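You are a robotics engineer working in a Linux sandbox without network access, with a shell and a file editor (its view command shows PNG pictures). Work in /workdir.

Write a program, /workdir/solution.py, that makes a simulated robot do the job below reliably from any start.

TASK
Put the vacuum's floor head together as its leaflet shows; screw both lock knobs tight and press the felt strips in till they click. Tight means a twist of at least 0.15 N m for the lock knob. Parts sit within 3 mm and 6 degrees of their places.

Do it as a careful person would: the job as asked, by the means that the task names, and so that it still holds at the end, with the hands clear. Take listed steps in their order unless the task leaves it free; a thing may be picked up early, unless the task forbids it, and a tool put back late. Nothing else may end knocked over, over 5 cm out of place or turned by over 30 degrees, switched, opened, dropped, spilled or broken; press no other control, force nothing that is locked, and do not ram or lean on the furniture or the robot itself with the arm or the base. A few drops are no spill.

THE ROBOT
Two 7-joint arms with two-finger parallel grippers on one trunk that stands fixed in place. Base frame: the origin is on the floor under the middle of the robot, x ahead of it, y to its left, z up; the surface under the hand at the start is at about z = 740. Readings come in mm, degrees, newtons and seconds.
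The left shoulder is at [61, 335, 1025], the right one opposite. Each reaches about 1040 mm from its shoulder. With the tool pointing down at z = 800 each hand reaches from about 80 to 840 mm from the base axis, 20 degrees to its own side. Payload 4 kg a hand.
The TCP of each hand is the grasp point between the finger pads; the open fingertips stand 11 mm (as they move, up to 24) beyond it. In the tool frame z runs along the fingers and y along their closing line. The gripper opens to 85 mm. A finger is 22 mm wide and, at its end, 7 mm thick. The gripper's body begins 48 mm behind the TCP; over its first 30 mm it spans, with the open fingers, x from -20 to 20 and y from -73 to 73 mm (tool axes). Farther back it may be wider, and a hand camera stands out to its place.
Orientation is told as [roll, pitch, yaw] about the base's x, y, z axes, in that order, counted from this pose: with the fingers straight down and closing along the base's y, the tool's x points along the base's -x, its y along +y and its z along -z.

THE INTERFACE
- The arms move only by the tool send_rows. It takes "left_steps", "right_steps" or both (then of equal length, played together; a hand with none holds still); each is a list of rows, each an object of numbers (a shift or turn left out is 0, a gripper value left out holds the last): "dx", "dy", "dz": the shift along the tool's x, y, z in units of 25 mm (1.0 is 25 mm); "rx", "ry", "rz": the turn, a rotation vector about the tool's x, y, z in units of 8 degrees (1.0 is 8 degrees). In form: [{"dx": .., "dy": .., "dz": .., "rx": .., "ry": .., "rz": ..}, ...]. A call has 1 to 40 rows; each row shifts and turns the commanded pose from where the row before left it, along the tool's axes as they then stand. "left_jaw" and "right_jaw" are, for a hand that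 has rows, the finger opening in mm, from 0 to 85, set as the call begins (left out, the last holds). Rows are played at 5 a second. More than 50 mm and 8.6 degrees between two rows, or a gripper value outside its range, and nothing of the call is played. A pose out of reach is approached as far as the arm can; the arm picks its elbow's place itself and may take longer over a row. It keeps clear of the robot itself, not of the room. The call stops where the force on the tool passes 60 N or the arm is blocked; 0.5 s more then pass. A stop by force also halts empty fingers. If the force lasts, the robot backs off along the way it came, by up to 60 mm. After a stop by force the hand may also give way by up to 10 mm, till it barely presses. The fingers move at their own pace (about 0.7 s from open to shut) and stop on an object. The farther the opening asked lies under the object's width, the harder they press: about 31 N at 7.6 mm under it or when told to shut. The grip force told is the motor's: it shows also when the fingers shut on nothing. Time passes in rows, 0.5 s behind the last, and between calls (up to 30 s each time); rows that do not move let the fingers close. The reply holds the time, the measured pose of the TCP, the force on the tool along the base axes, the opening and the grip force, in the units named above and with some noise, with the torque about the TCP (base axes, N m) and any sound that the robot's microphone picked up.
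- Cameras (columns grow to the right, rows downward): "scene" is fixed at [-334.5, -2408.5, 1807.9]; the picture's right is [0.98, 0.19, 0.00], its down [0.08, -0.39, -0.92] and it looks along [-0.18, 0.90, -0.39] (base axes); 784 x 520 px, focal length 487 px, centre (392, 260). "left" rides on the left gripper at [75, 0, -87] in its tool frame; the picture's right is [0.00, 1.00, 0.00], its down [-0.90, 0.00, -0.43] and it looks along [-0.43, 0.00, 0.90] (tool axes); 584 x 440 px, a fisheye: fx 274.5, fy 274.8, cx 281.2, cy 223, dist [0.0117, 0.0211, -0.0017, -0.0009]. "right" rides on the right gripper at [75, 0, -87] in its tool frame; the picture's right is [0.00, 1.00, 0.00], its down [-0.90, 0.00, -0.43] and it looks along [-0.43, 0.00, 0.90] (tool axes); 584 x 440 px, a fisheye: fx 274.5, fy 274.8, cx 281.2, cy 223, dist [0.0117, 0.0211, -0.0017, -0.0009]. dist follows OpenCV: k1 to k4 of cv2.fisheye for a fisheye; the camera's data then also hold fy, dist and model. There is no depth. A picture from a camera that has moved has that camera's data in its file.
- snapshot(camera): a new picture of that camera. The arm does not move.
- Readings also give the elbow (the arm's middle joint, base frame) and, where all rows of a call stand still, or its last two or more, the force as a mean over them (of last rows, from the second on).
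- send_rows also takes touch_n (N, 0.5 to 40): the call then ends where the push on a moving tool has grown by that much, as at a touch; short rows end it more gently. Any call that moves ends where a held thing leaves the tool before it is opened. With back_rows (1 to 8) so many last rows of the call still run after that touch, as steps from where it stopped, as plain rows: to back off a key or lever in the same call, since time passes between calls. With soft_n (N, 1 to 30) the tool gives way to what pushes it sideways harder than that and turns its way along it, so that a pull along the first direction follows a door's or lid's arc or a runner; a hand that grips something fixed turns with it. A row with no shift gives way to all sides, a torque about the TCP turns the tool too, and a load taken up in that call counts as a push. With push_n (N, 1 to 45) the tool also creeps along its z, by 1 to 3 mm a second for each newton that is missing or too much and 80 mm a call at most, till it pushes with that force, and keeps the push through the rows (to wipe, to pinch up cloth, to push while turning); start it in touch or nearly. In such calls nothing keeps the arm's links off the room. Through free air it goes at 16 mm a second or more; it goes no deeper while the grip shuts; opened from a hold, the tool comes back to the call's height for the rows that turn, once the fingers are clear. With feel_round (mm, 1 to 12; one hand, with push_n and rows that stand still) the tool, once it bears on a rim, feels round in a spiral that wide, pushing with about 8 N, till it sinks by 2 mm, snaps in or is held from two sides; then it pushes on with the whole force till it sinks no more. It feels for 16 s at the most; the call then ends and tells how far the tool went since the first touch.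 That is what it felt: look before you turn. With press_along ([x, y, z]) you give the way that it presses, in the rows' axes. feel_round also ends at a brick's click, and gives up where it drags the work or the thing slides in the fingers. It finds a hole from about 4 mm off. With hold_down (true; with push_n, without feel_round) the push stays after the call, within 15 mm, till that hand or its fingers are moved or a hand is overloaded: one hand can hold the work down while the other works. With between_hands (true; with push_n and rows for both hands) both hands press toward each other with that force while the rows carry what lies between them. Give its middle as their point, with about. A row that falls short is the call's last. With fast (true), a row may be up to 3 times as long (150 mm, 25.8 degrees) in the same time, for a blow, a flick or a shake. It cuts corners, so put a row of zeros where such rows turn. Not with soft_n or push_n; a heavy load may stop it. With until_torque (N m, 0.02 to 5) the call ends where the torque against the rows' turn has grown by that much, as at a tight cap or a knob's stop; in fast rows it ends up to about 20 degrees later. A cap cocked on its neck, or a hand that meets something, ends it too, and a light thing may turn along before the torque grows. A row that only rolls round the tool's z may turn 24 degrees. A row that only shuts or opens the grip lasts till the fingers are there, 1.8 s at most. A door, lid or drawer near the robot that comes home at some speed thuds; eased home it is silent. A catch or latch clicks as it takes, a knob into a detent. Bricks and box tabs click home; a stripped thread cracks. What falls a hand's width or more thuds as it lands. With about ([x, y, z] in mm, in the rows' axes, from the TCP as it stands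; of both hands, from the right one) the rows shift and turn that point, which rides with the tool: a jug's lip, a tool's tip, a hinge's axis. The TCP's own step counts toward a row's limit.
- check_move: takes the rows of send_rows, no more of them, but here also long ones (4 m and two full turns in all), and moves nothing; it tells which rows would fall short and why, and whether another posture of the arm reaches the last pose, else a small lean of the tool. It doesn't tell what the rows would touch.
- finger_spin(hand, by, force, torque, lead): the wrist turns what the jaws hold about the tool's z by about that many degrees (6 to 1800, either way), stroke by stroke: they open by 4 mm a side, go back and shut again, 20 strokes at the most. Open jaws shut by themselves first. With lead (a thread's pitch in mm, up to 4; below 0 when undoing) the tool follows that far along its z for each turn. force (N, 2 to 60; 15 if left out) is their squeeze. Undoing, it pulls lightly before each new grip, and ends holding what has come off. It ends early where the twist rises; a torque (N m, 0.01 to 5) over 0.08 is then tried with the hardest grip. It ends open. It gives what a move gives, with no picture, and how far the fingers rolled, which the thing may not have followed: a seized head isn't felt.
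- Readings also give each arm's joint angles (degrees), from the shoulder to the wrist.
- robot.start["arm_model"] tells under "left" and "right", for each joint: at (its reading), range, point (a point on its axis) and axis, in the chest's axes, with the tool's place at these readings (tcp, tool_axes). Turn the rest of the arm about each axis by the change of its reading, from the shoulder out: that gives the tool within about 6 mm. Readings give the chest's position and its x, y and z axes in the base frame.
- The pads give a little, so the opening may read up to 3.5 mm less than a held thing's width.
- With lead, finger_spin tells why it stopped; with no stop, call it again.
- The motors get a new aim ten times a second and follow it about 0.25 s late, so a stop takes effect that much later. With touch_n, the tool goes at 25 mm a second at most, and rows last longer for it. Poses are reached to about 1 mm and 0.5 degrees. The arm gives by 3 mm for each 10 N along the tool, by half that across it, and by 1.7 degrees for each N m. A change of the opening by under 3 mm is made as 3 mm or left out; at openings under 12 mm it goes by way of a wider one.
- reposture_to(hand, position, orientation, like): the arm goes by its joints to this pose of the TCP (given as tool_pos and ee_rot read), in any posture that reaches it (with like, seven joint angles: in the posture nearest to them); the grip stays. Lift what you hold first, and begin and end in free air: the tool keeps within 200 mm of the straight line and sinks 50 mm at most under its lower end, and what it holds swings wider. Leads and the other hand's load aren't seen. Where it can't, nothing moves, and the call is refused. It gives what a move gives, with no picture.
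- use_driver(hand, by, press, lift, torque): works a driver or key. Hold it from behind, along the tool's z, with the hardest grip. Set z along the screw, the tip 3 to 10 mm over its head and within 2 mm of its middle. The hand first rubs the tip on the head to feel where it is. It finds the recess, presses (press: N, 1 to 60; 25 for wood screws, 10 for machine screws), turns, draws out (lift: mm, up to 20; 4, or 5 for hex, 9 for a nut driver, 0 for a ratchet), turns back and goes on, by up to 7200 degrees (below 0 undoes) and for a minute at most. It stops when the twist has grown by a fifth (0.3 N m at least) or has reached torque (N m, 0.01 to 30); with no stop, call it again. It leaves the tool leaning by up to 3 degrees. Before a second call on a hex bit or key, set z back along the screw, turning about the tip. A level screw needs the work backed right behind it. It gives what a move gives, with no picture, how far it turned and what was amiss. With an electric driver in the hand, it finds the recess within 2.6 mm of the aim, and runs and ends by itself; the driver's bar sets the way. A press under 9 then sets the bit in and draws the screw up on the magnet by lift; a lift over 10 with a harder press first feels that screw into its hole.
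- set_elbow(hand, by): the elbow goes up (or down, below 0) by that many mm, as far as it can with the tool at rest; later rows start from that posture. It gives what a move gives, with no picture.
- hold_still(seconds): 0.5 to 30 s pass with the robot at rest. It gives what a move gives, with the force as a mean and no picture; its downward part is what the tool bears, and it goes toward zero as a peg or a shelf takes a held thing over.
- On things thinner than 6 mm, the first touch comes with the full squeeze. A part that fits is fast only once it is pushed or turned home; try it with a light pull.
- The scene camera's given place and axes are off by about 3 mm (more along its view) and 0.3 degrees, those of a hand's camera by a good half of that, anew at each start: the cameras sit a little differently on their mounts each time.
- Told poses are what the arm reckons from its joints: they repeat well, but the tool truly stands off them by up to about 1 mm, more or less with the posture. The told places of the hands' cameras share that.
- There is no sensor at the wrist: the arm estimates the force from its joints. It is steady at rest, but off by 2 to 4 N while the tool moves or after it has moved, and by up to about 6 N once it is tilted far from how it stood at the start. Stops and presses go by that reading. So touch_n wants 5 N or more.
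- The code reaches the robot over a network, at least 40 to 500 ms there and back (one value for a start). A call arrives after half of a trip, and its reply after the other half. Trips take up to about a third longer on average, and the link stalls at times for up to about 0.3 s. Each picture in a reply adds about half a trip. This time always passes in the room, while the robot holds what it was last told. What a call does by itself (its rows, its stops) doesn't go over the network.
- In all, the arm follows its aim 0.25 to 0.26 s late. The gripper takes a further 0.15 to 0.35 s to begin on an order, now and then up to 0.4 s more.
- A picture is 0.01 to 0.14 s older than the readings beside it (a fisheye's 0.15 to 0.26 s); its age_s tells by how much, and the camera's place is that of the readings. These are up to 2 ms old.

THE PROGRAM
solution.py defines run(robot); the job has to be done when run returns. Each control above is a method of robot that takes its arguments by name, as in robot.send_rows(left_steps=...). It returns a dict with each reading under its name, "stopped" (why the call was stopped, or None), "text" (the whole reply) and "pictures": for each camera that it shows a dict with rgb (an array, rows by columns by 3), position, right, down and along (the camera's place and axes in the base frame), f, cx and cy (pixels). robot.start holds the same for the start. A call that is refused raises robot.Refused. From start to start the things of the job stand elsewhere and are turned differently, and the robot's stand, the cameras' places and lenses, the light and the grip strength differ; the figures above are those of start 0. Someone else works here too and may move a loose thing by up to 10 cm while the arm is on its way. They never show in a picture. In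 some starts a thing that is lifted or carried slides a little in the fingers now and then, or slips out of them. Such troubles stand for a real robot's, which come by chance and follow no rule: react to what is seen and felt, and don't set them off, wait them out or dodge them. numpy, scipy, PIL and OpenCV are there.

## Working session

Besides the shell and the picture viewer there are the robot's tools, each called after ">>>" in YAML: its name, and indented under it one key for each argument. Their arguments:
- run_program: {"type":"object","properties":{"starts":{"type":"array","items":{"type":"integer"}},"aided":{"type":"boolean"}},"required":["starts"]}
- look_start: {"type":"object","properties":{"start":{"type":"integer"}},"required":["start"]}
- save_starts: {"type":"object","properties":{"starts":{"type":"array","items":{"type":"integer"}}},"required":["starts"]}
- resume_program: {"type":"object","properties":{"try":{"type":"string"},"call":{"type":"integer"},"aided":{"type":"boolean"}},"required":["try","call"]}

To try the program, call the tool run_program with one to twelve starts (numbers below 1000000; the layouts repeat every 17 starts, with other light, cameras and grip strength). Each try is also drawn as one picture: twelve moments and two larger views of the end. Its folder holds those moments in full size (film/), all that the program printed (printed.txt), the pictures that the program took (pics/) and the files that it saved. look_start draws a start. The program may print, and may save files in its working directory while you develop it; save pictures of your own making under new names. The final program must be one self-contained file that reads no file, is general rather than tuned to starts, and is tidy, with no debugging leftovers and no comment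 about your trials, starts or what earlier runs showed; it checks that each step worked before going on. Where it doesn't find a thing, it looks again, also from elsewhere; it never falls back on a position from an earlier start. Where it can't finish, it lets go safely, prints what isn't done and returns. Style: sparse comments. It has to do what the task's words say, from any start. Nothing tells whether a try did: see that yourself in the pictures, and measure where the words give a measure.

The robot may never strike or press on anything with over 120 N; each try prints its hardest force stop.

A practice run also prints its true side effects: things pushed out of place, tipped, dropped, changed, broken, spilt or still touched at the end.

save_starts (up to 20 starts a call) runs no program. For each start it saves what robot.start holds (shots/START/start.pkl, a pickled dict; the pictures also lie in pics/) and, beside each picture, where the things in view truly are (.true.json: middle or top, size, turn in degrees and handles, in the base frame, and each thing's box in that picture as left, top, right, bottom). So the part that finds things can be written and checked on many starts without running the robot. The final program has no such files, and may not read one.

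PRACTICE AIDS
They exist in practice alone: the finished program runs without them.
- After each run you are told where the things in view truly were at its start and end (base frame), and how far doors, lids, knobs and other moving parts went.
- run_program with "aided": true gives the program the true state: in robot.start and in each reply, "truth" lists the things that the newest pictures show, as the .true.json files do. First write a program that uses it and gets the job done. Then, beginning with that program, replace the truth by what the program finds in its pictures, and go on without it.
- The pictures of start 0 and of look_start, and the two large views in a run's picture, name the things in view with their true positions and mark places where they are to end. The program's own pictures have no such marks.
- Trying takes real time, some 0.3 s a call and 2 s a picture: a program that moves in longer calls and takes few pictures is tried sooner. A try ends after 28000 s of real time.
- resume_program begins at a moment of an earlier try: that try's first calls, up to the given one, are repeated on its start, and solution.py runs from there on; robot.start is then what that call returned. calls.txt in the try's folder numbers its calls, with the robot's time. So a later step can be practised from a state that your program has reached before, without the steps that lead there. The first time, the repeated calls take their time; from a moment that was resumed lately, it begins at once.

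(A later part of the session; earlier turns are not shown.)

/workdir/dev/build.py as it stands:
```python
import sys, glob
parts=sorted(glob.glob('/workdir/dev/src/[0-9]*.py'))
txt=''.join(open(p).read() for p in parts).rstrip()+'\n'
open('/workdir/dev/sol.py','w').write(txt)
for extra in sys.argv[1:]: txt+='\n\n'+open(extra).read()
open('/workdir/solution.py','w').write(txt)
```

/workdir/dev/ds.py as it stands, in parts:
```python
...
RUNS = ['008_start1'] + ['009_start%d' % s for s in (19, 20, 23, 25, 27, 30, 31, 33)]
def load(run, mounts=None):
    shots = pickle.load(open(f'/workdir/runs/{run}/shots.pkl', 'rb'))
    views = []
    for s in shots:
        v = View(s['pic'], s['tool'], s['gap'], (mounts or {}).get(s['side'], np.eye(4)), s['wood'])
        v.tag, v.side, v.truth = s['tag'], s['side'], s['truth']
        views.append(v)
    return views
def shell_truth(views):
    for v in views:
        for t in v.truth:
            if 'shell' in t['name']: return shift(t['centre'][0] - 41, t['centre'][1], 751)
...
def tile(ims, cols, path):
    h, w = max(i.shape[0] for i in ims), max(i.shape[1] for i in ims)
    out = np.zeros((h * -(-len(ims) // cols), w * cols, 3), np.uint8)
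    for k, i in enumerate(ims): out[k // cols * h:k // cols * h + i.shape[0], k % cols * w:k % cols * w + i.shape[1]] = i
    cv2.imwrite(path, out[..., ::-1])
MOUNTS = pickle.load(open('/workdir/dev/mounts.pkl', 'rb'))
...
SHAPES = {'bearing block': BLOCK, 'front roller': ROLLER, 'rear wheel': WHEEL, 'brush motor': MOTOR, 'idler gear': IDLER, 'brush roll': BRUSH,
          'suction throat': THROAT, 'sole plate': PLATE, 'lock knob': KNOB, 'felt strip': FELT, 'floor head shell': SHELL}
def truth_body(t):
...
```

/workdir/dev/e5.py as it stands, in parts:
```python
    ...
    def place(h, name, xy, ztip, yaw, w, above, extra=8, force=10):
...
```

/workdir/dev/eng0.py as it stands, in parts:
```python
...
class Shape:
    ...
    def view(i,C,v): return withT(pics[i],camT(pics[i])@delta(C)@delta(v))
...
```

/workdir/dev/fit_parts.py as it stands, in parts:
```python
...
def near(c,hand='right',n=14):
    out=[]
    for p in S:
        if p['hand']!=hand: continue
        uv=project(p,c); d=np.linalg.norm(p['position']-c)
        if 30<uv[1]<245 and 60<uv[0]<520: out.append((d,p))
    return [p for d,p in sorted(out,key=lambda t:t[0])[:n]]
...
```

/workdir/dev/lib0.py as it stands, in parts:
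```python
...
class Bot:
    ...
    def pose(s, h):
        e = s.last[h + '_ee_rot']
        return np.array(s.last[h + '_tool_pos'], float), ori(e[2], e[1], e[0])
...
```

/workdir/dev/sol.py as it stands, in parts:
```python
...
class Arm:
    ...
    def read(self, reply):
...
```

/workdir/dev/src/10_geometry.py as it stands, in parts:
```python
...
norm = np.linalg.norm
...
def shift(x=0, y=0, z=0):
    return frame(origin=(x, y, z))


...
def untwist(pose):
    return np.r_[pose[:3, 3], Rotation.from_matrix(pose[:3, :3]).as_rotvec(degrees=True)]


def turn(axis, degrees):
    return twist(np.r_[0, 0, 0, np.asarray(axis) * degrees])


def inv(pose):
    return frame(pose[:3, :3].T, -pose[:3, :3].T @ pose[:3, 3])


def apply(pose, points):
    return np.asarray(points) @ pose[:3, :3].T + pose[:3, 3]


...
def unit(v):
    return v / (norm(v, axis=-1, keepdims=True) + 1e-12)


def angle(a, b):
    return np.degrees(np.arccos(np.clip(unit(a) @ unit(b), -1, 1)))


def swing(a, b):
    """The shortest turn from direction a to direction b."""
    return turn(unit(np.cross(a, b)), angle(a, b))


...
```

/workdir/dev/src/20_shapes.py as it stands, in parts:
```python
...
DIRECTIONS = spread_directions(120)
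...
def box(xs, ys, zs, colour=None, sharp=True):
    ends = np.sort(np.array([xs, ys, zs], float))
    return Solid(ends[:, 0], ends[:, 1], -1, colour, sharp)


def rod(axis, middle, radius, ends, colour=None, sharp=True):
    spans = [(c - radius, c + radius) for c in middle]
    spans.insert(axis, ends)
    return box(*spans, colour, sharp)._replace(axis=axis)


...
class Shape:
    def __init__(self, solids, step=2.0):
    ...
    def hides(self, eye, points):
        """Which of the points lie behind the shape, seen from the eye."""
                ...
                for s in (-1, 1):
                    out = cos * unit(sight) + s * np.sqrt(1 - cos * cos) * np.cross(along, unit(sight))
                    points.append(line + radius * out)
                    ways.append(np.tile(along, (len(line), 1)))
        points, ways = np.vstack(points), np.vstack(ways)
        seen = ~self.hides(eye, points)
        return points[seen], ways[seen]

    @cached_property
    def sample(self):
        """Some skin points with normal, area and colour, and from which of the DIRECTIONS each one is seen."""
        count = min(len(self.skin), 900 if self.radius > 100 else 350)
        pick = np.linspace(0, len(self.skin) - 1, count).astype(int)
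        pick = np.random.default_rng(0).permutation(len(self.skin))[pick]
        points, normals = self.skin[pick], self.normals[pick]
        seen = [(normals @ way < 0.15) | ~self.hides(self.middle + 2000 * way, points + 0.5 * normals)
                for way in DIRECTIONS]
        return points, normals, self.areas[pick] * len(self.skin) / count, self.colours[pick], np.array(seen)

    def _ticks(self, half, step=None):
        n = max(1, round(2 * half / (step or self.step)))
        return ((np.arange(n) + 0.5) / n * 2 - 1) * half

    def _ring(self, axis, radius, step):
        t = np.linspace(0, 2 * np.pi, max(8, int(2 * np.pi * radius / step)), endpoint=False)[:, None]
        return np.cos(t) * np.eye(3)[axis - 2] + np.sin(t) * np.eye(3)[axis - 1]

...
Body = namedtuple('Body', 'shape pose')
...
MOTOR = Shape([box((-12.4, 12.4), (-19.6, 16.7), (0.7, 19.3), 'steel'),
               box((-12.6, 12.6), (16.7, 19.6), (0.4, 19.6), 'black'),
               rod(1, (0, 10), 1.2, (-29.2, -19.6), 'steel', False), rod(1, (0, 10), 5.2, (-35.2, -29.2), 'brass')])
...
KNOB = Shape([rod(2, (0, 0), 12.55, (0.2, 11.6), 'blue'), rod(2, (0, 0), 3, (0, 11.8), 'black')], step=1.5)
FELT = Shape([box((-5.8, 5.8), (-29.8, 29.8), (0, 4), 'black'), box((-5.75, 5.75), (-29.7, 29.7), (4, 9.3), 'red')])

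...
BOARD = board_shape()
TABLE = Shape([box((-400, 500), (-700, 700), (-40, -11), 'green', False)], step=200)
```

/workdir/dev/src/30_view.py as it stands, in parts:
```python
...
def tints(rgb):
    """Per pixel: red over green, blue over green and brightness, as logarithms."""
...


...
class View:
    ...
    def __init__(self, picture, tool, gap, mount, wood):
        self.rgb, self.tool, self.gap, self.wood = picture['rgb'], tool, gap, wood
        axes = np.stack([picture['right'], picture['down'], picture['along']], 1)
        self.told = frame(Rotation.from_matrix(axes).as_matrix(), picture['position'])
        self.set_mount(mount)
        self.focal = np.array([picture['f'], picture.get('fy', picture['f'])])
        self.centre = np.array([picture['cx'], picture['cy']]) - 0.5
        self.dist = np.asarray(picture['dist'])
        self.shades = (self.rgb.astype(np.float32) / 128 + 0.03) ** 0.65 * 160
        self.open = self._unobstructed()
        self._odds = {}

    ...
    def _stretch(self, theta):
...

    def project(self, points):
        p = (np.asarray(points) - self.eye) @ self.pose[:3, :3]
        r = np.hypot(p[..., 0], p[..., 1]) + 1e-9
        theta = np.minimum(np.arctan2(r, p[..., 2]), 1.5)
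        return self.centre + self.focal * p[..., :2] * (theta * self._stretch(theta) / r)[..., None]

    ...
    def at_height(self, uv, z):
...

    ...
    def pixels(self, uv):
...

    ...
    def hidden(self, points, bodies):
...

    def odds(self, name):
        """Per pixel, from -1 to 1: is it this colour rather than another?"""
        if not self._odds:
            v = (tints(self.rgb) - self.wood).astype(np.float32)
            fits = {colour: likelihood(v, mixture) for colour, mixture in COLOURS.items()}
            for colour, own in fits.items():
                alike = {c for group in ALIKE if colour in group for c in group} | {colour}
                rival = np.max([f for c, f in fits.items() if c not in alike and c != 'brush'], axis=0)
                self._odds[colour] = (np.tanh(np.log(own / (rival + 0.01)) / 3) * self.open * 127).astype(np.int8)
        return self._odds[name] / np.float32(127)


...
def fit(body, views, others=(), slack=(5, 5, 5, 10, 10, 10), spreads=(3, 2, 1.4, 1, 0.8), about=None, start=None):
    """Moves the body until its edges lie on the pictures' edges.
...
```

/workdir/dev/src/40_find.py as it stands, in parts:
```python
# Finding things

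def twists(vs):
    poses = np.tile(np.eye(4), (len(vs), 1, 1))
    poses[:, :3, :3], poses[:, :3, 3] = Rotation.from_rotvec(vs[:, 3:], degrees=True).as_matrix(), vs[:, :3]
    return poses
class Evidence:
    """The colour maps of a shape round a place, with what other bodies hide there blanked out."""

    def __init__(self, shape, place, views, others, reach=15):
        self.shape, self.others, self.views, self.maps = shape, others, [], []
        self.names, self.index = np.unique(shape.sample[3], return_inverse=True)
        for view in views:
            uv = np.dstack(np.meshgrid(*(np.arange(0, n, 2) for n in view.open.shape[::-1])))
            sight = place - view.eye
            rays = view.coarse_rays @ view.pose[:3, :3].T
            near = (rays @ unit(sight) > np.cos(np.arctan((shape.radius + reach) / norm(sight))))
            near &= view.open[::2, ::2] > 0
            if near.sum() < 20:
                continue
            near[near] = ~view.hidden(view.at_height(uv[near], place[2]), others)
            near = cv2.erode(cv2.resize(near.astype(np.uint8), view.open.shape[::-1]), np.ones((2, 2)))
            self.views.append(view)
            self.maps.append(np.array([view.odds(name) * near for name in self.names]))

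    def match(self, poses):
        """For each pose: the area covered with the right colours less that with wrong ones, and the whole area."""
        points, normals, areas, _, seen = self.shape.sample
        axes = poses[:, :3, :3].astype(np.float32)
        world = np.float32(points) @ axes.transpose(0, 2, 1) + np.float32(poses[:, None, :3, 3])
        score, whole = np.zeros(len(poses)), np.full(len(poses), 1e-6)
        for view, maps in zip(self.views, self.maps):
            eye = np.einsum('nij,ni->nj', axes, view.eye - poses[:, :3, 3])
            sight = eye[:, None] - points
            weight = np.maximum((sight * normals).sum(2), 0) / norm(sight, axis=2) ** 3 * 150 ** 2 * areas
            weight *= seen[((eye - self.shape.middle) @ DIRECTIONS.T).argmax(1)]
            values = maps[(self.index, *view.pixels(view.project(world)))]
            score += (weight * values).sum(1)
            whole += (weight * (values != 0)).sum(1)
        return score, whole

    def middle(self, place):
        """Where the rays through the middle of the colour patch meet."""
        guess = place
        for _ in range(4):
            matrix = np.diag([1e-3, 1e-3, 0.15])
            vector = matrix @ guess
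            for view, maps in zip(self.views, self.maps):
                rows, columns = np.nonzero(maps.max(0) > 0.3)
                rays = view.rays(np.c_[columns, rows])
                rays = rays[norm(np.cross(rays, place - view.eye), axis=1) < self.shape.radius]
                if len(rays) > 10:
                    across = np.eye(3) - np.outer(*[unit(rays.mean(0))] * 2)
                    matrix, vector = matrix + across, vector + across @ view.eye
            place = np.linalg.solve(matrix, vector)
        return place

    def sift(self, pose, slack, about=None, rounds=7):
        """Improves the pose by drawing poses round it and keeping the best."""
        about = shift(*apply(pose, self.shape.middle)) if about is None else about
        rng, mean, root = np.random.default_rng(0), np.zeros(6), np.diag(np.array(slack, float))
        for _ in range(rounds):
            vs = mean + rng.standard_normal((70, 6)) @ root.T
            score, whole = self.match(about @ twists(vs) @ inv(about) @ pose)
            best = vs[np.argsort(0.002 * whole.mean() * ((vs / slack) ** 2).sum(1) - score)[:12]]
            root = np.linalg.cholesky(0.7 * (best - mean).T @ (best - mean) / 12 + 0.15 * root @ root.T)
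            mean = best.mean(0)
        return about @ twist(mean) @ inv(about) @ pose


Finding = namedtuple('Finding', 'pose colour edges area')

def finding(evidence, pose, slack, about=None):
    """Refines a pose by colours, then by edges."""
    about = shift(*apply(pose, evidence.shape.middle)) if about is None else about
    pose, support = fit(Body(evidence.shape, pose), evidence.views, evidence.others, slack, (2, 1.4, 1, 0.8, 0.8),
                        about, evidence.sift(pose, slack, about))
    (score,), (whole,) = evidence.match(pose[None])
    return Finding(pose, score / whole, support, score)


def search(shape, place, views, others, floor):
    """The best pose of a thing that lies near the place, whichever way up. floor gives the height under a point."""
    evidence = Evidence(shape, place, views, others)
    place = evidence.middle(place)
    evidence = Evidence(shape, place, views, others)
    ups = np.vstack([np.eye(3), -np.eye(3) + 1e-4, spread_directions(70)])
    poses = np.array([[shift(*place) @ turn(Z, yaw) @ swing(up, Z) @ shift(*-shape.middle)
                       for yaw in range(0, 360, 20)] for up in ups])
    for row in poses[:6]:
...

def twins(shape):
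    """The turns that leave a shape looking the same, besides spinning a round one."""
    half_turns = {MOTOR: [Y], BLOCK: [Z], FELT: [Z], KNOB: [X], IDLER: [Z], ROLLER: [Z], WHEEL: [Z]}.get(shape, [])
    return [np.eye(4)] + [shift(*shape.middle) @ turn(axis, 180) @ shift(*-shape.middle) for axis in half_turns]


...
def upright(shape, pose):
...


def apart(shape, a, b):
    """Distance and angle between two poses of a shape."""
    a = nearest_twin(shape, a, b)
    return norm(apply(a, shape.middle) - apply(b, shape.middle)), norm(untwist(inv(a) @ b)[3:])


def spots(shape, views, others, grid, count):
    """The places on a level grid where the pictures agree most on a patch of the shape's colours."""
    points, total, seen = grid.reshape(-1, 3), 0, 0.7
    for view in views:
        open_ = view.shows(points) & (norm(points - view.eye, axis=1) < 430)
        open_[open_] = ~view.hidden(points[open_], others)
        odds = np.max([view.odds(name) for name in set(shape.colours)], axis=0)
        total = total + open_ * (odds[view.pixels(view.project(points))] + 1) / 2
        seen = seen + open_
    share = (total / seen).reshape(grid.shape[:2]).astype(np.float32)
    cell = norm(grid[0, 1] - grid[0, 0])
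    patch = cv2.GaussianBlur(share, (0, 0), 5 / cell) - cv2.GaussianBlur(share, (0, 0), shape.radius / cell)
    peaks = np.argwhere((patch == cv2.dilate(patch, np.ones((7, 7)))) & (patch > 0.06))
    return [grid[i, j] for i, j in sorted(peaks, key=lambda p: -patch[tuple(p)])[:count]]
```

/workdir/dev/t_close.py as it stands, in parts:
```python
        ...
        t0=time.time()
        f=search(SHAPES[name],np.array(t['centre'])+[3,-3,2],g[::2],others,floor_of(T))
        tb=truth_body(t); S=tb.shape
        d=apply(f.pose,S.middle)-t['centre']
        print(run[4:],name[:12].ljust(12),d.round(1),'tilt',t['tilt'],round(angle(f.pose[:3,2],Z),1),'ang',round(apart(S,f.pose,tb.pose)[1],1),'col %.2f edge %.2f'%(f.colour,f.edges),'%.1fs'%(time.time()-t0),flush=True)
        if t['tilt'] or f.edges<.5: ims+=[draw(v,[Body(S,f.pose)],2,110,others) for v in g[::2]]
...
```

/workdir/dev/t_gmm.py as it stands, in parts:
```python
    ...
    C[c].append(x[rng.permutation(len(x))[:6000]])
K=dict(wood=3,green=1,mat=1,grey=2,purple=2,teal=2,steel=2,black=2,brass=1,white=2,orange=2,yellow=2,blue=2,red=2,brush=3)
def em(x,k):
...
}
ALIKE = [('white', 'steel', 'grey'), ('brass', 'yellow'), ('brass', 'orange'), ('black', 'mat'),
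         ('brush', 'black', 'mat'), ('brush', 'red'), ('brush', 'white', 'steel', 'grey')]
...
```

View /tmp/a.png

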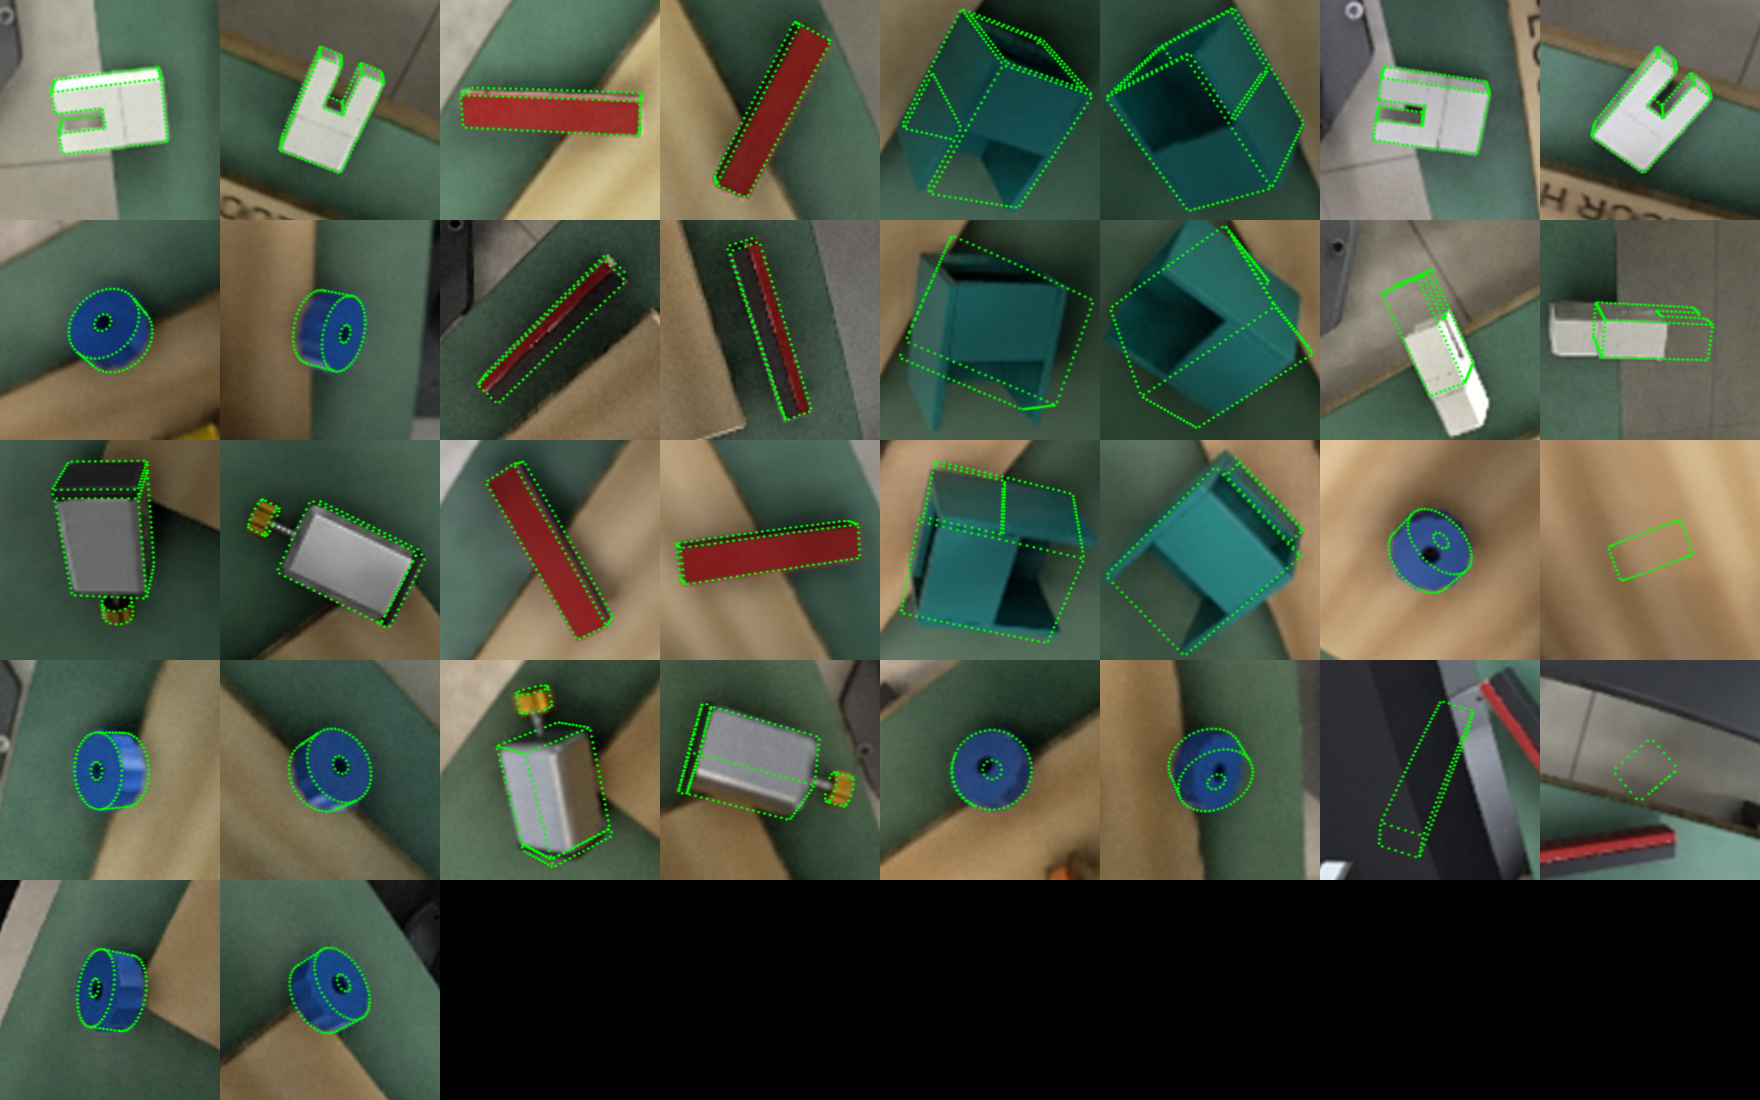

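```bash
cd /workdir/dev; cat > t_odds.py <<'E'
from ds import *
ims=[]
for run,name,side in (('008_start1','suction throat',0),('009_start23','suction throat',0),('009_start30','suction throat',0),('009_start33','suction throat',0),('009_start27','brush motor',0),('009_start31','brush motor',0),('009_start20','brush motor',0),('009_start30','bearing block','right')):
    vs=load(run,MOUNTS[run])
    g=[v for v in vs if v.tag==name and (not side or v.side==side)][:3]
    for v in g[::2]:
        mid=v.at_height(v.project(apply(v.tool,[75-180*np.sin(np.radians(22)),0,-87+180*np.cos(np.radians(22))])),755)
        t=min([t for t in v.truth if t['name']==name],key=lambda t:norm(t['centre']-mid))
        c=tuple(map(float,v.project(t['centre'])))
        o=v.odds({'suction throat':'teal','brush motor':'steel','bearing block':'white'}[name])
        for im in (v.rgb,np.dstack([(o*127+128).astype(np.uint8)]*3)): ims.append(cv2.resize(cv2.getRectSubPix(im,(110,110),c),None,fx=2,fy=2,interpolation=cv2.INTER_CUBIC))
tile(ims,8,'/tmp/a.png')
E
python3 t_odds.py
```

```text
(no output)
```

View /tmp/a.png

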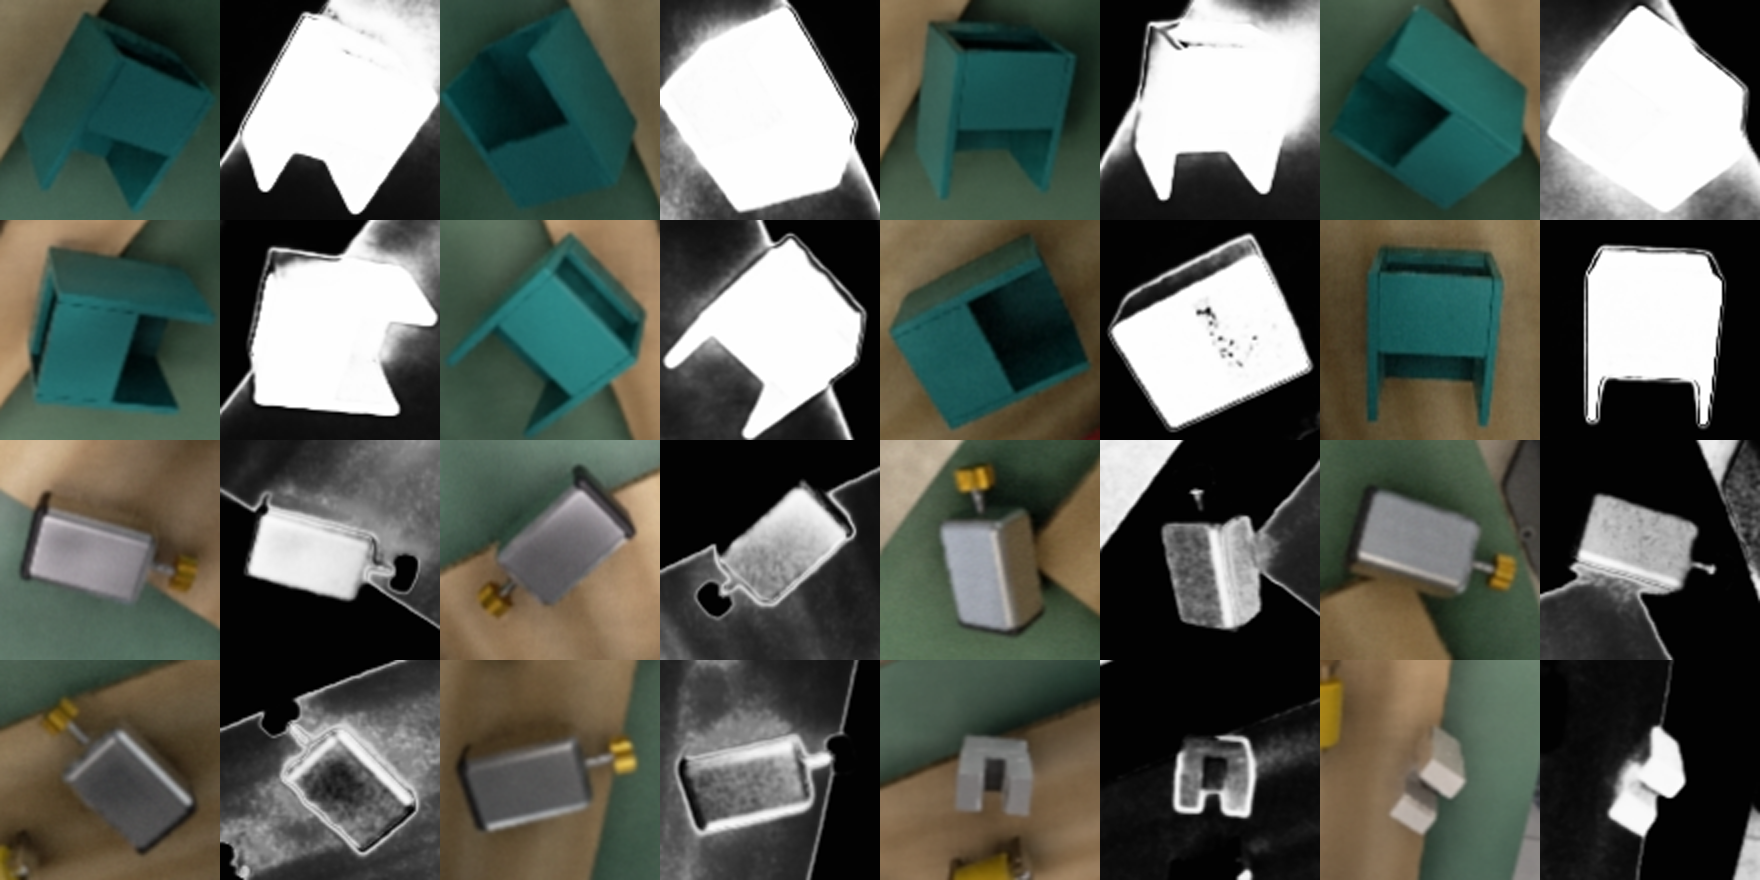

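```bash
cd /workdir/dev; cat > t_edge.py <<'E'
from ds import *
S=pickle.load(open('samples.pkl','rb')); out=[]
rng=np.random.default_rng(0)
for run in RUNS:
    vs=load(run,MOUNTS[run]); T=shell_truth(vs)
    res=[]
    for y in (-380,0,380):
        tot=0;n=0
        for v in vs:
            if v.tag!='survey': continue
            P=apply(T,np.dstack([*np.meshgrid(np.arange(-300,-150,1.),np.arange(y-60,y+60,4.),indexing='ij'),np.full((150,30),-11.)]))
            px=v.pixels(v.project(P)); ok=v.open[px]*(norm(P-v.eye,axis=2)<450)
            tot=tot+((v.odds('green')[px]>0)*ok).sum(1); n=n+ok.sum(1)
        res.append(-300+np.argmax(tot/(n+1e-6)>.5))
    print(run,T[:2,3],res,np.array(res)+T[0,3])
    for v in vs:
        if v.tag not in SHAPES: continue
        tv=tints(v.rgb)-v.wood
        for t in v.truth:
            if t['name'] in ('suction throat','brush motor','lock knob','felt strip','bearing block') and t['foot_top_z'][0]<745:
                P=np.c_[t['centre'][0]+rng.uniform(-50,50,500),t['centre'][1]+rng.uniform(-50,50,500),np.full(500,740)]
                q=apply(inv(T),P); P=P[((q[:,0]<-166)&(q[:,0]>res[1]+4))|(q[:,0]>181)&(abs(q[:,1])>290)]
                if not len(P) or norm(v.eye-t['centre'])>260: continue
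                px=v.pixels(v.project(P)); x=tv[px][v.open[px]>0]
                out.append(x[(x[:,0]<-.3)&(x[:,1]<.2)&(x[:,0]>-.66)&(v.odds('teal')[px][v.open[px]>0]<2)&(t['name']!='suction throat' or norm(np.cross(unit(P-v.eye),t['centre']-v.eye),axis=1)[v.open[px]>0]>31)])
x=np.vstack(out); print(len(x),np.median(x,0),x.std(0),np.percentile(x[:,2],[1,5,25]))
x=x[x[:,2]<-.65]; print(len(x),np.median(x,0),x.std(0))
S[('near','green')]=x[:1500]
pickle.dump(S,open('samples.pkl','wb'))
E
python3 t_edge.py; sed -i "s/green=1,/green=2,/; s/('white', 'steel', 'grey'), ('brass'/('white', 'steel', 'grey', 'mat'), ('brass'/" t_gmm.py; python3 t_gmm.py | grep -A1 "'green'\|'teal'"; python3 build.py
cat > t_mot.py <<'E'
from ds import *
def motor(r,a=12.9,b=9.9,rc=None,ac=13,bc=10,y0=-19.8,y1=16.9,y2=19.9):
    def rounded(a,b,r,ys,c): return [box((-a,a),ys,(10-b+r,10+b-r),c),box((r-a,a-r),ys,(10-b,10+b),c)]+[rod(1,(s*(a-r),10+t*(b-r)),r,ys,c) for s in(-1,1) for t in(-1,1)]
    return Shape(rounded(a,b,r,(y0,y1),'steel')+(rounded(ac,bc,rc,(y1,y2),'black') if rc else [box((-ac,ac),(y1,y2),(10-bc,10+bc),'black')])+MOTOR.solids[-2:])
def felt(h,top=9.4,w=5.85): return Shape([box((-w,w),(-29.85,29.85),(0,h),'black'),box((-w+.2,w-.2),(-29.65,29.65),(h,top),'red')])
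G={'brush motor':[], 'felt strip':[]}
for run in RUNS:
    vs=load(run,MOUNTS[run])
    for name in G:
        g=[v for v in vs if v.tag==name]
        for k in range(0,len(g),3):
            v=g[k]; mid=v.at_height(v.project(apply(v.tool,[75-180*np.sin(np.radians(22)),0,-87+180*np.cos(np.radians(22))])),755)
            t=min([t for t in v.truth if t['name']==name],key=lambda t:norm(t['centre']-mid))
            if t['tilt']==0: G[name].append((truth_body(t).pose,g[k:k+3]))
def ev(name,S):
    r=[fit(Body(S,p),g,slack=(2,2,2,1,1,2),spreads=(2,1.4,1,.8,.8)) for p,g in G[name]]
    return np.mean([x[1] for x in r]).round(3), np.mean([untwist(inv(p)@x[0])[:3] for (p,g),x in zip(G[name],r)],0)
print('old',ev('brush motor',MOTOR))
for r in (2,3,4,5): print(r,ev('brush motor',motor(r)),ev('brush motor',motor(r,rc=r)))
for a,b in ((12.5,9.5),(12.7,9.7),(13.1,10.1)): print(a,b,ev('brush motor',motor(3,a,b,rc=3)))
for y1 in (16,16.5,17.5): print(y1,ev('brush motor',motor(3,rc=3,y1=y1)))
print('old',ev('felt strip',FELT))
for h in (4,5,5.5,6,6.5,7): print(h,ev('felt strip',felt(h)))
E
python3 t_mot.py
```

```text
008_start1 [599.  60.] [np.int64(-197), np.int64(-199), np.int64(-200)] [402. 400. 399.]
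009_start19 [549.  60.] [np.int64(-199), np.int64(-199), np.int64(-199)] [350. 350. 350.]
009_start20 [449.  10.] [np.int64(-199), np.int64(-200), np.int64(-200)] [250. 249. 249.]
009_start23 [449.  10.] [np.int64(-199), np.int64(-200), np.int64(-200)] [250. 249. 249.]
009_start25 [449.  60.] [np.int64(-199), np.int64(-200), np.int64(-201)] [250. 249. 248.]
009_start27 [549. 110.] [np.int64(-198), np.int64(-199), np.int64(-199)] [351. 350. 350.]
009_start30 [499.  60.] [np.int64(-199), np.int64(-199), np.int64(-199)] [300. 300. 300.]
009_start31 [499. 110.] [np.int64(-201), np.int64(-201), np.int64(-200)] [298. 298. 299.]
009_start33 [399.  60.] [np.int64(-200), np.int64(-200), np.int64(-202)] [199. 199. 197.]
13555 [-0.42  0.12 -0.42] [0.05 0.03 0.25] [-1.3  -0.94 -0.57]
2323 [-0.48  0.08 -0.8 ] [0.06 0.04 0.23]
    'green': [(0.74, -0.42, 0.12, -0.36, 22.0, -4.0, 30.5, -1.1, -1.4, 4.0),
              (0.26, -0.47, 0.10, -0.70, 14.5, -9.4, 19.3, -1.0, -2.1, 2.4)],
--
    'teal': [(0.61, -1.01, 0.27, -0.84, 3.1, 1.0, 29.8, -0.7, -0.3, 1.5),
             (0.39, -0.79, 0.14, -0.89, 4.5, 15.5, 13.3, -1.1, -1.4, 2.8)],
old (np.float64(0.628), array([ 0.02, -0.39, -0.45]))
2 (np.float64(0.537), array([ 0.  , -0.67, -0.87])) (np.float64(0.555), array([ 0.  , -0.69, -0.86]))
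3 (np.float64(0.559), array([ 0.03, -0.69, -0.92])) (np.float64(0.582), array([ 0.05, -0.66, -0.85]))
4 (np.float64(0.561), array([ 0.03, -0.67, -0.82])) (np.float64(0.588), array([ 0.07, -0.65, -0.78]))
5 (np.float64(0.549), array([ 0.05, -0.63, -0.72])) (np.float64(0.577), array([ 0.06, -0.62, -0.63]))
12.5 9.5 (np.float64(0.59), array([ 0.08, -0.47, -0.09]))
12.7 9.7 (np.float64(0.581), array([ 0.1 , -0.42, -0.26]))
13.1 10.1 (np.float64(0.553), array([ 0.02, -0.67, -1.05]))
16 (np.float64(0.581), array([ 0.05, -0.67, -0.87]))
16.5 (np.float64(0.579), array([ 0.05, -0.66, -0.85]))
17.5 (np.float64(0.585), array([ 0.04, -0.67, -0.9 ]))
old (np.float64(0.815), array([-0.12,  0.1 ,  0.51]))
4 (np.float64(0.739), array([-0.14,  0.16,  0.38]))
5 (np.float64(0.735), array([-0.13,  0.17,  0.38]))
5.5 (np.float64(0.734), array([-0.11,  0.16,  0.38]))
6 (np.float64(0.738), array([-0.11,  0.14,  0.41]))
6.5 (np.float64(0.743), array([-0.12,  0.12,  0.42]))
7 (np.float64(0.743), array([-0.13,  0.13,  0.39]))
```

```bash
cd /workdir/dev
python3 - <<'E'
p='/workdir/dev/src/20_shapes.py'
s=open(p).read()
s=s.replace("FELT = Shape([box((-5.8, 5.8), (-29.8, 29.8), (0, 4), 'black'), box((-5.75, 5.75), (-29.7, 29.7), (4, 9.3), 'red')])",
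"FELT = Shape([box((-5.75, 5.75), (-29.7, 29.7), (6.3, 9.3), 'red'), box((-5.8, 5.8), (-29.8, 29.8), (0, 6.3), 'black')])")
s=s.replace("TABLE = Shape([box((-400, 500), (-700, 700), (-40, -11), 'green', False)], step=200)\n",'''TABLE = Shape([box((-200, 500), (-600, 600), (-40, -11), 'green', False)], step=200)


def floor_height(board, points):
    """The height of table, board or mat under the points."""
    local, height = apply(inv(board), points)[..., :2], TABLE.hi[2]
    for solid in BOARD.solids[:2]:
        height = np.where(((local > solid.lo[:2]) & (local < solid.hi[:2])).all(-1), solid.hi[2], height)
    return height + board[2, 3]
''')
open(p,'w').write(s)
p='/workdir/dev/src/40_find.py'
s=open(p).read()
s=s.replace('''    def __init__(self, shape, place, views, others, reach=15):''','''    def __init__(self, shape, place, views, others, board=None, reach=15):''')
s=s.replace('''            near[near] = ~view.hidden(view.at_height(uv[near], place[2]), others)
''','''            near[near] = ~view.hidden(view.at_height(uv[near], place[2]), others)
            if board is not None:
                near[near] = apply(inv(board), view.at_height(uv[near], board[2, 3] + TABLE.hi[2]))[:, 0] > TABLE.lo[0]
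''')
s=s.replace("rows, columns = np.nonzero(maps.max(0) > 0.3)","rows, columns = np.nonzero(maps[list(self.names).index(self.shape.solids[0].colour)] > 0.3)")
i=s.index('def search('); j=s.index('def twins(')
s=s[:i]+'''def search(shape, place, views, others, board):
    """The best pose of a thing that lies near the place, whichever way up."""
    middle = Evidence(shape, place, views, others, board).middle(place)
    evidence = Evidence(shape, middle, views, others, board)
    found = []
    for ups, flat, count in [([up], True, 3) for up in np.vstack([np.eye(3), 1e-4 - np.eye(3)])] + [
            (DIRECTIONS[:30], False, 8), (DIRECTIONS[30::2], False, 6)]:
        poses = np.array([shift(*centre) @ turn(Z, yaw) @ swing(up, Z) @ shift(*-shape.middle)
                          for up in ups for yaw in range(0, 360, 15) for centre in (middle, place)[:1 + flat]])
        if flat:
            poses[:, 2, 3] += floor_height(board, place) - apply(poses, shape.skin)[:, :, 2].min(1)
        slack = (4, 4, 0.6, 0.3, 0.3, 10) if flat else (4, 4, 4, 12, 12, 12)
        tried = []
        for k in np.argsort(-evidence.match(poses)[0]):
            if all(np.hypot(*apart(shape, poses[k], other) * (4, 1)) > 28 for other in tried):
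                tried.append(poses[k])
                found.append((finding(evidence, poses[k], slack), flat))
                if len(tried) == count:
                    break
    most = max(max(f.area for f, _ in found), 1)

    def merit(f, flat):
        skin = apply(f.pose, shape.skin)
        afloat = abs((floor_height(board, skin) - skin[:, 2]).max())
        return (0.7 * f.area / most + 1.2 * f.edges + 0.04 * flat + 0.08 * (upright(shape, f.pose)[2, 2] > 0.55)
                - 0.02 * min(max(afloat - 2, 0), 8))

    best = max(found, key=lambda entry: merit(*entry))[0]
    again = finding(evidence, best.pose, (2, 2, 2, 6, 6, 6))
    best = again if merit(again, False) > merit(best, True) else best
    return best._replace(pose=upright(shape, best.pose))


'''+s[j:]
s=s.replace("return norm(apply(a, shape.middle) - apply(b, shape.middle)), norm(untwist(inv(a) @ b)[3:])","return np.array([norm(apply(a, shape.middle) - apply(b, shape.middle)), norm(untwist(inv(a) @ b)[3:])])")
s=s.replace("odds = np.max([view.odds(name) for name in set(shape.colours)], axis=0)","odds = view.odds(shape.solids[0].colour)")
open(p,'w').write(s)
p='/workdir/dev/src/10_geometry.py'
s=open(p).read()
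s=s.replace("return np.asarray(points) @ pose[:3, :3].T + pose[:3, 3]","origin = pose[:3, 3] if pose.ndim == 2 else pose[:, None, :3, 3]\n    return np.asarray(points) @ pose[..., :3, :3].swapaxes(-1, -2) + origin")
open(p,'w').write(s)
E
python3 build.py; sed -i 's/others,floor_of(T))/others,T)/; s/print(run\[4:\]/if f.edges<.6 or norm(d[:2])>2.2 or abs(t["tilt"]-angle(f.pose[:3,2],Z))>3: print(run[4:]/' t_close.py; (python3 t_close.py 008_start1 009_start19 009_start20 009_start23 009_start25 > /tmp/o1 & python3 t_close.py 009_start27 009_start30 009_start31 009_start33 >/tmp/o2; wait); cat /tmp/o1 /tmp/o2
```

```text
start1 suction thro [ 2.7 -0.6  1.3] tilt 16 142.3 ang 142.3 col 0.89 edge 0.41 2.5s
start20 brush motor  [-0.4  1.3 -0.8] tilt 0 0.3 ang 0.8 col 0.69 edge 0.57 2.3s
start20 lock knob    [-0.5  0.5 -0.9] tilt 50 60.6 ang 60.6 col 0.83 edge 0.54 2.3s
start23 lock knob    [ 0.4 -0.   1.1] tilt 0 4.2 ang 4.2 col 0.79 edge 0.82 2.2s
start23 suction thro [-1.6  0.3  1.5] tilt 20 69.4 ang 69.5 col 0.81 edge 0.37 2.3s
start23 lock knob    [-0.6  0.3  0.4] tilt 0 3.9 ang 3.9 col 0.77 edge 0.74 2.2s
start27 felt strip   [ 0.5 -0.4  1.2] tilt 0 3.4 ang 3.5 col 0.92 edge 0.86 2.3s
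start30 felt strip   [ 1.1 -0.   0.7] tilt 0 3.9 ang 3.9 col 0.93 edge 0.89 2.1s
start30 brush motor  [1.2 0.8 1. ] tilt 0 2.2 ang 2.2 col 0.63 edge 0.60 2.3s
start30 lock knob    [1.1 0.3 1.2] tilt 0 69.7 ang 69.7 col 0.19 edge 0.32 2.3s
start31 lock knob    [-2.   0.4  2.3] tilt 52 28.3 ang 28.3 col 0.77 edge 0.54 2.0s
start31 felt strip   [ 0.   0.3 -0.2] tilt 0 3.3 ang 3.3 col 0.92 edge 0.86 2.1s
start31 brush motor  [-0.9  0.8 -0.1] tilt 32 10.2 ang 10.3 col 0.31 edge 0.54 2.3s
moved
start31 lock knob    [-2.5 -0.9  2.3] tilt 50 27.3 ang 27.3 col 0.67 edge 0.53 2.1s
start33 felt strip   [-1.5  0.5  0. ] tilt 90 53.1 ang 53.1 col 0.07 edge 0.77 1.9s
```

```bash
cd /workdir/dev; python3 - <<'E'
p='/workdir/dev/src/20_shapes.py'
s=open(p).read()
i=s.index('    @cached_property\n    def sample'); j=s.index('    def _ticks(self')
s=s[:i]+'''    def _pick(self, total):
        return np.random.default_rng(0).permutation(total)[:900 if self.radius > 100 else 260]

    def _seen(self, points):
        return np.array([~self.hides(self.middle + 2000 * way, points) for way in DIRECTIONS])

    @cached_property
    def skin_sample(self):
        """Some skin points with normal, area and colour, and from which of the DIRECTIONS each one is seen."""
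        pick = self._pick(len(self.skin))
        points, normals = self.skin[pick], self.normals[pick]
        seen = self._seen(points + 0.5 * normals) | (DIRECTIONS @ normals.T < 0.15)
        return points, normals, self.areas[pick] * len(self.skin) / len(pick), self.colours[pick], seen

    @cached_property
    def edge_sample(self):
        pick = self._pick(len(self.edge_points))
        length = self.step * len(self.edge_points) / len(pick)
        return self.edge_points[pick], self.edge_ways[pick], length * self._seen(self.edge_points[pick])

'''+s[j:]
open(p,'w').write(s)
p='/workdir/dev/src/30_view.py'
s=open(p).read()
s=s.replace('''    def odds(self, name):''','''    @cached_property
    def grain(self):
        """Per pixel, the edges nearby as a complex number: their clearness, at twice their angle."""
        smooth = cv2.GaussianBlur(self.shades, (0, 0), 0.8)
        way = cv2.Sobel(smooth, -1, 0, 1, scale=1 / 8) - 1j * cv2.Sobel(smooth, -1, 1, 0, scale=1 / 8)
        way = (way * way).sum(2).astype(np.complex64)
        size = np.sqrt(np.abs(way)) + 1e-3
        way *= np.clip((size - 1) / 4, 0, 1) / size / cv2.dilate(size, np.ones((3, 3))) * self.open
        return cv2.GaussianBlur(way.real, (0, 0), 1) + 1j * cv2.GaussianBlur(way.imag, (0, 0), 1)

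    def odds(self, name):''')
open(p,'w').write(s)
p='/workdir/dev/src/40_find.py'
s=open(p).read()
i=s.index('    def match(self'); j=s.index('    def middle(self')
s=s[:i]+'''    def match(self, poses):
        """For each pose: a score from colours and edges, the share of right colours, and the area in view."""
        points, normals, areas, _, seen = self.shape.skin_sample
        creases, ways, lengths = self.shape.edge_sample
        world = np.float32(apply(poses, np.vstack([points, creases, creases + ways])))
        colour, edges, whole = np.zeros(len(poses)), np.zeros(len(poses)), np.full(len(poses), 1e-6)
        for view, maps in zip(self.views, self.maps):
            eye = np.einsum('nij,ni->nj', poses[:, :3, :3], view.eye - poses[:, :3, 3])
            side = ((eye - self.shape.middle) @ DIRECTIONS.T).argmax(1)
            sight = np.float32(eye[:, None] - points)
            weight = np.maximum((sight * normals).sum(2), 0) / norm(sight, axis=2) ** 3 * areas * seen[side]
            weight *= view.focal[0] ** 2
            on_skin, on_edge, ahead = np.split(view.project(world), [len(points), len(points) + len(creases)], 1)
            values = maps[(self.index, *view.pixels(on_skin))]
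            colour += (weight * values).sum(1)
            whole += (weight * (values != 0)).sum(1)
            way = (ahead - on_edge) @ np.array([1, -1j], np.complex64)
            along = (view.grain[view.pixels(on_edge)] * way * way).real / (np.abs(way) + 1e-6)
            edges += ((along - 0.25 * np.abs(way)) * lengths[side]).sum(1)
        return colour + EDGE_WORTH * edges, colour / whole, whole

'''+s[j:]
s=s.replace("shape.sample[3]","shape.skin_sample[3]").replace("score, whole = self.match(","score, _, whole = self.match(")
s=s.replace("""    (score,), (whole,) = evidence.match(pose[None])
    return Finding(pose, score / whole, support, score)""","""    (score,), (colour,), _ = evidence.match(pose[None])
    return Finding(pose, colour, support, score)""")
s=s.replace("# Finding things\n","# Finding things\n\nEDGE_WORTH = 12\n\n")
s=s.replace("'pose colour edges area'","'pose colour edges score'").replace("f.area","f.score")
open(p,'w').write(s)
p='/workdir/dev/src/30_view.py'
s=open(p).read()
s=s.replace('''        p = (np.asarray(points) - self.eye) @ self.pose[:3, :3]
        r = np.hypot(p[..., 0], p[..., 1]) + 1e-9
        theta = np.minimum(np.arctan2(r, p[..., 2]), 1.5)
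        return self.centre + self.focal * p[..., :2] * (theta * self._stretch(theta) / r)[..., None]''','''        p = np.float32(np.asarray(points) - self.eye) @ np.float32(self.pose[:3, :3])
        r = np.hypot(p[..., 0], p[..., 1]) + 1e-9
        theta = np.minimum(np.arctan2(r, p[..., 2]), 1.5)
        return self.centre + self.focal * p[..., :2] * (theta * self._stretch(theta) / r)[..., None]''')
s=s.replace("self.focal = np.array([picture['f'], picture.get('fy', picture['f'])])","self.focal = np.float32([picture['f'], picture['fy']])")
s=s.replace("self.centre = np.array([picture['cx'], picture['cy']]) - 0.5","self.centre = np.float32([picture['cx'], picture['cy']]) - 0.5")
s=s.replace("self.dist = np.asarray(picture['dist'])","self.dist = np.float32(picture['dist'])")
open(p,'w').write(s)
E
python3 build.py; cat > both.sh <<'E'
export OMP_NUM_THREADS=1 OPENBLAS_NUM_THREADS=1
(python3 $1 008_start1 009_start19 009_start20 009_start23 009_start25 > /tmp/o1 & python3 $1 009_start27 009_start30 009_start31 009_start33 >/tmp/o2; wait); cat /tmp/o1 /tmp/o2
E
bash both.sh t_close.py
```

```text
start20 brush motor  [-0.1  1.1 -1.7] tilt 0 2.3 ang 2.5 col 0.69 edge 0.59 2.6s
start20 lock knob    [ 0.5  0.3 -1.4] tilt 50 50.6 ang 50.6 col 0.72 edge 0.54 2.3s
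start23 lock knob    [ 0.5 -0.1  1.1] tilt 0 4.6 ang 4.6 col 0.77 edge 0.82 2.4s
start23 lock knob    [-0.6  0.4  0.4] tilt 0 5.4 ang 5.4 col 0.75 edge 0.73 2.1s
start27 felt strip   [ 0.5 -0.4  1.2] tilt 0 3.3 ang 3.3 col 0.91 edge 0.86 2.2s
start27 lock knob    [0.6 0.9 2. ] tilt 0 4.4 ang 4.4 col 0.68 edge 0.72 2.1s
start30 felt strip   [ 1.1 -0.   0.7] tilt 0 4.1 ang 4.1 col 0.92 edge 0.89 2.1s
start30 lock knob    [ 1.5 -0.5 -2. ] tilt 0 4.6 ang 4.6 col -0.11 edge 0.44 2.2s
moved
```

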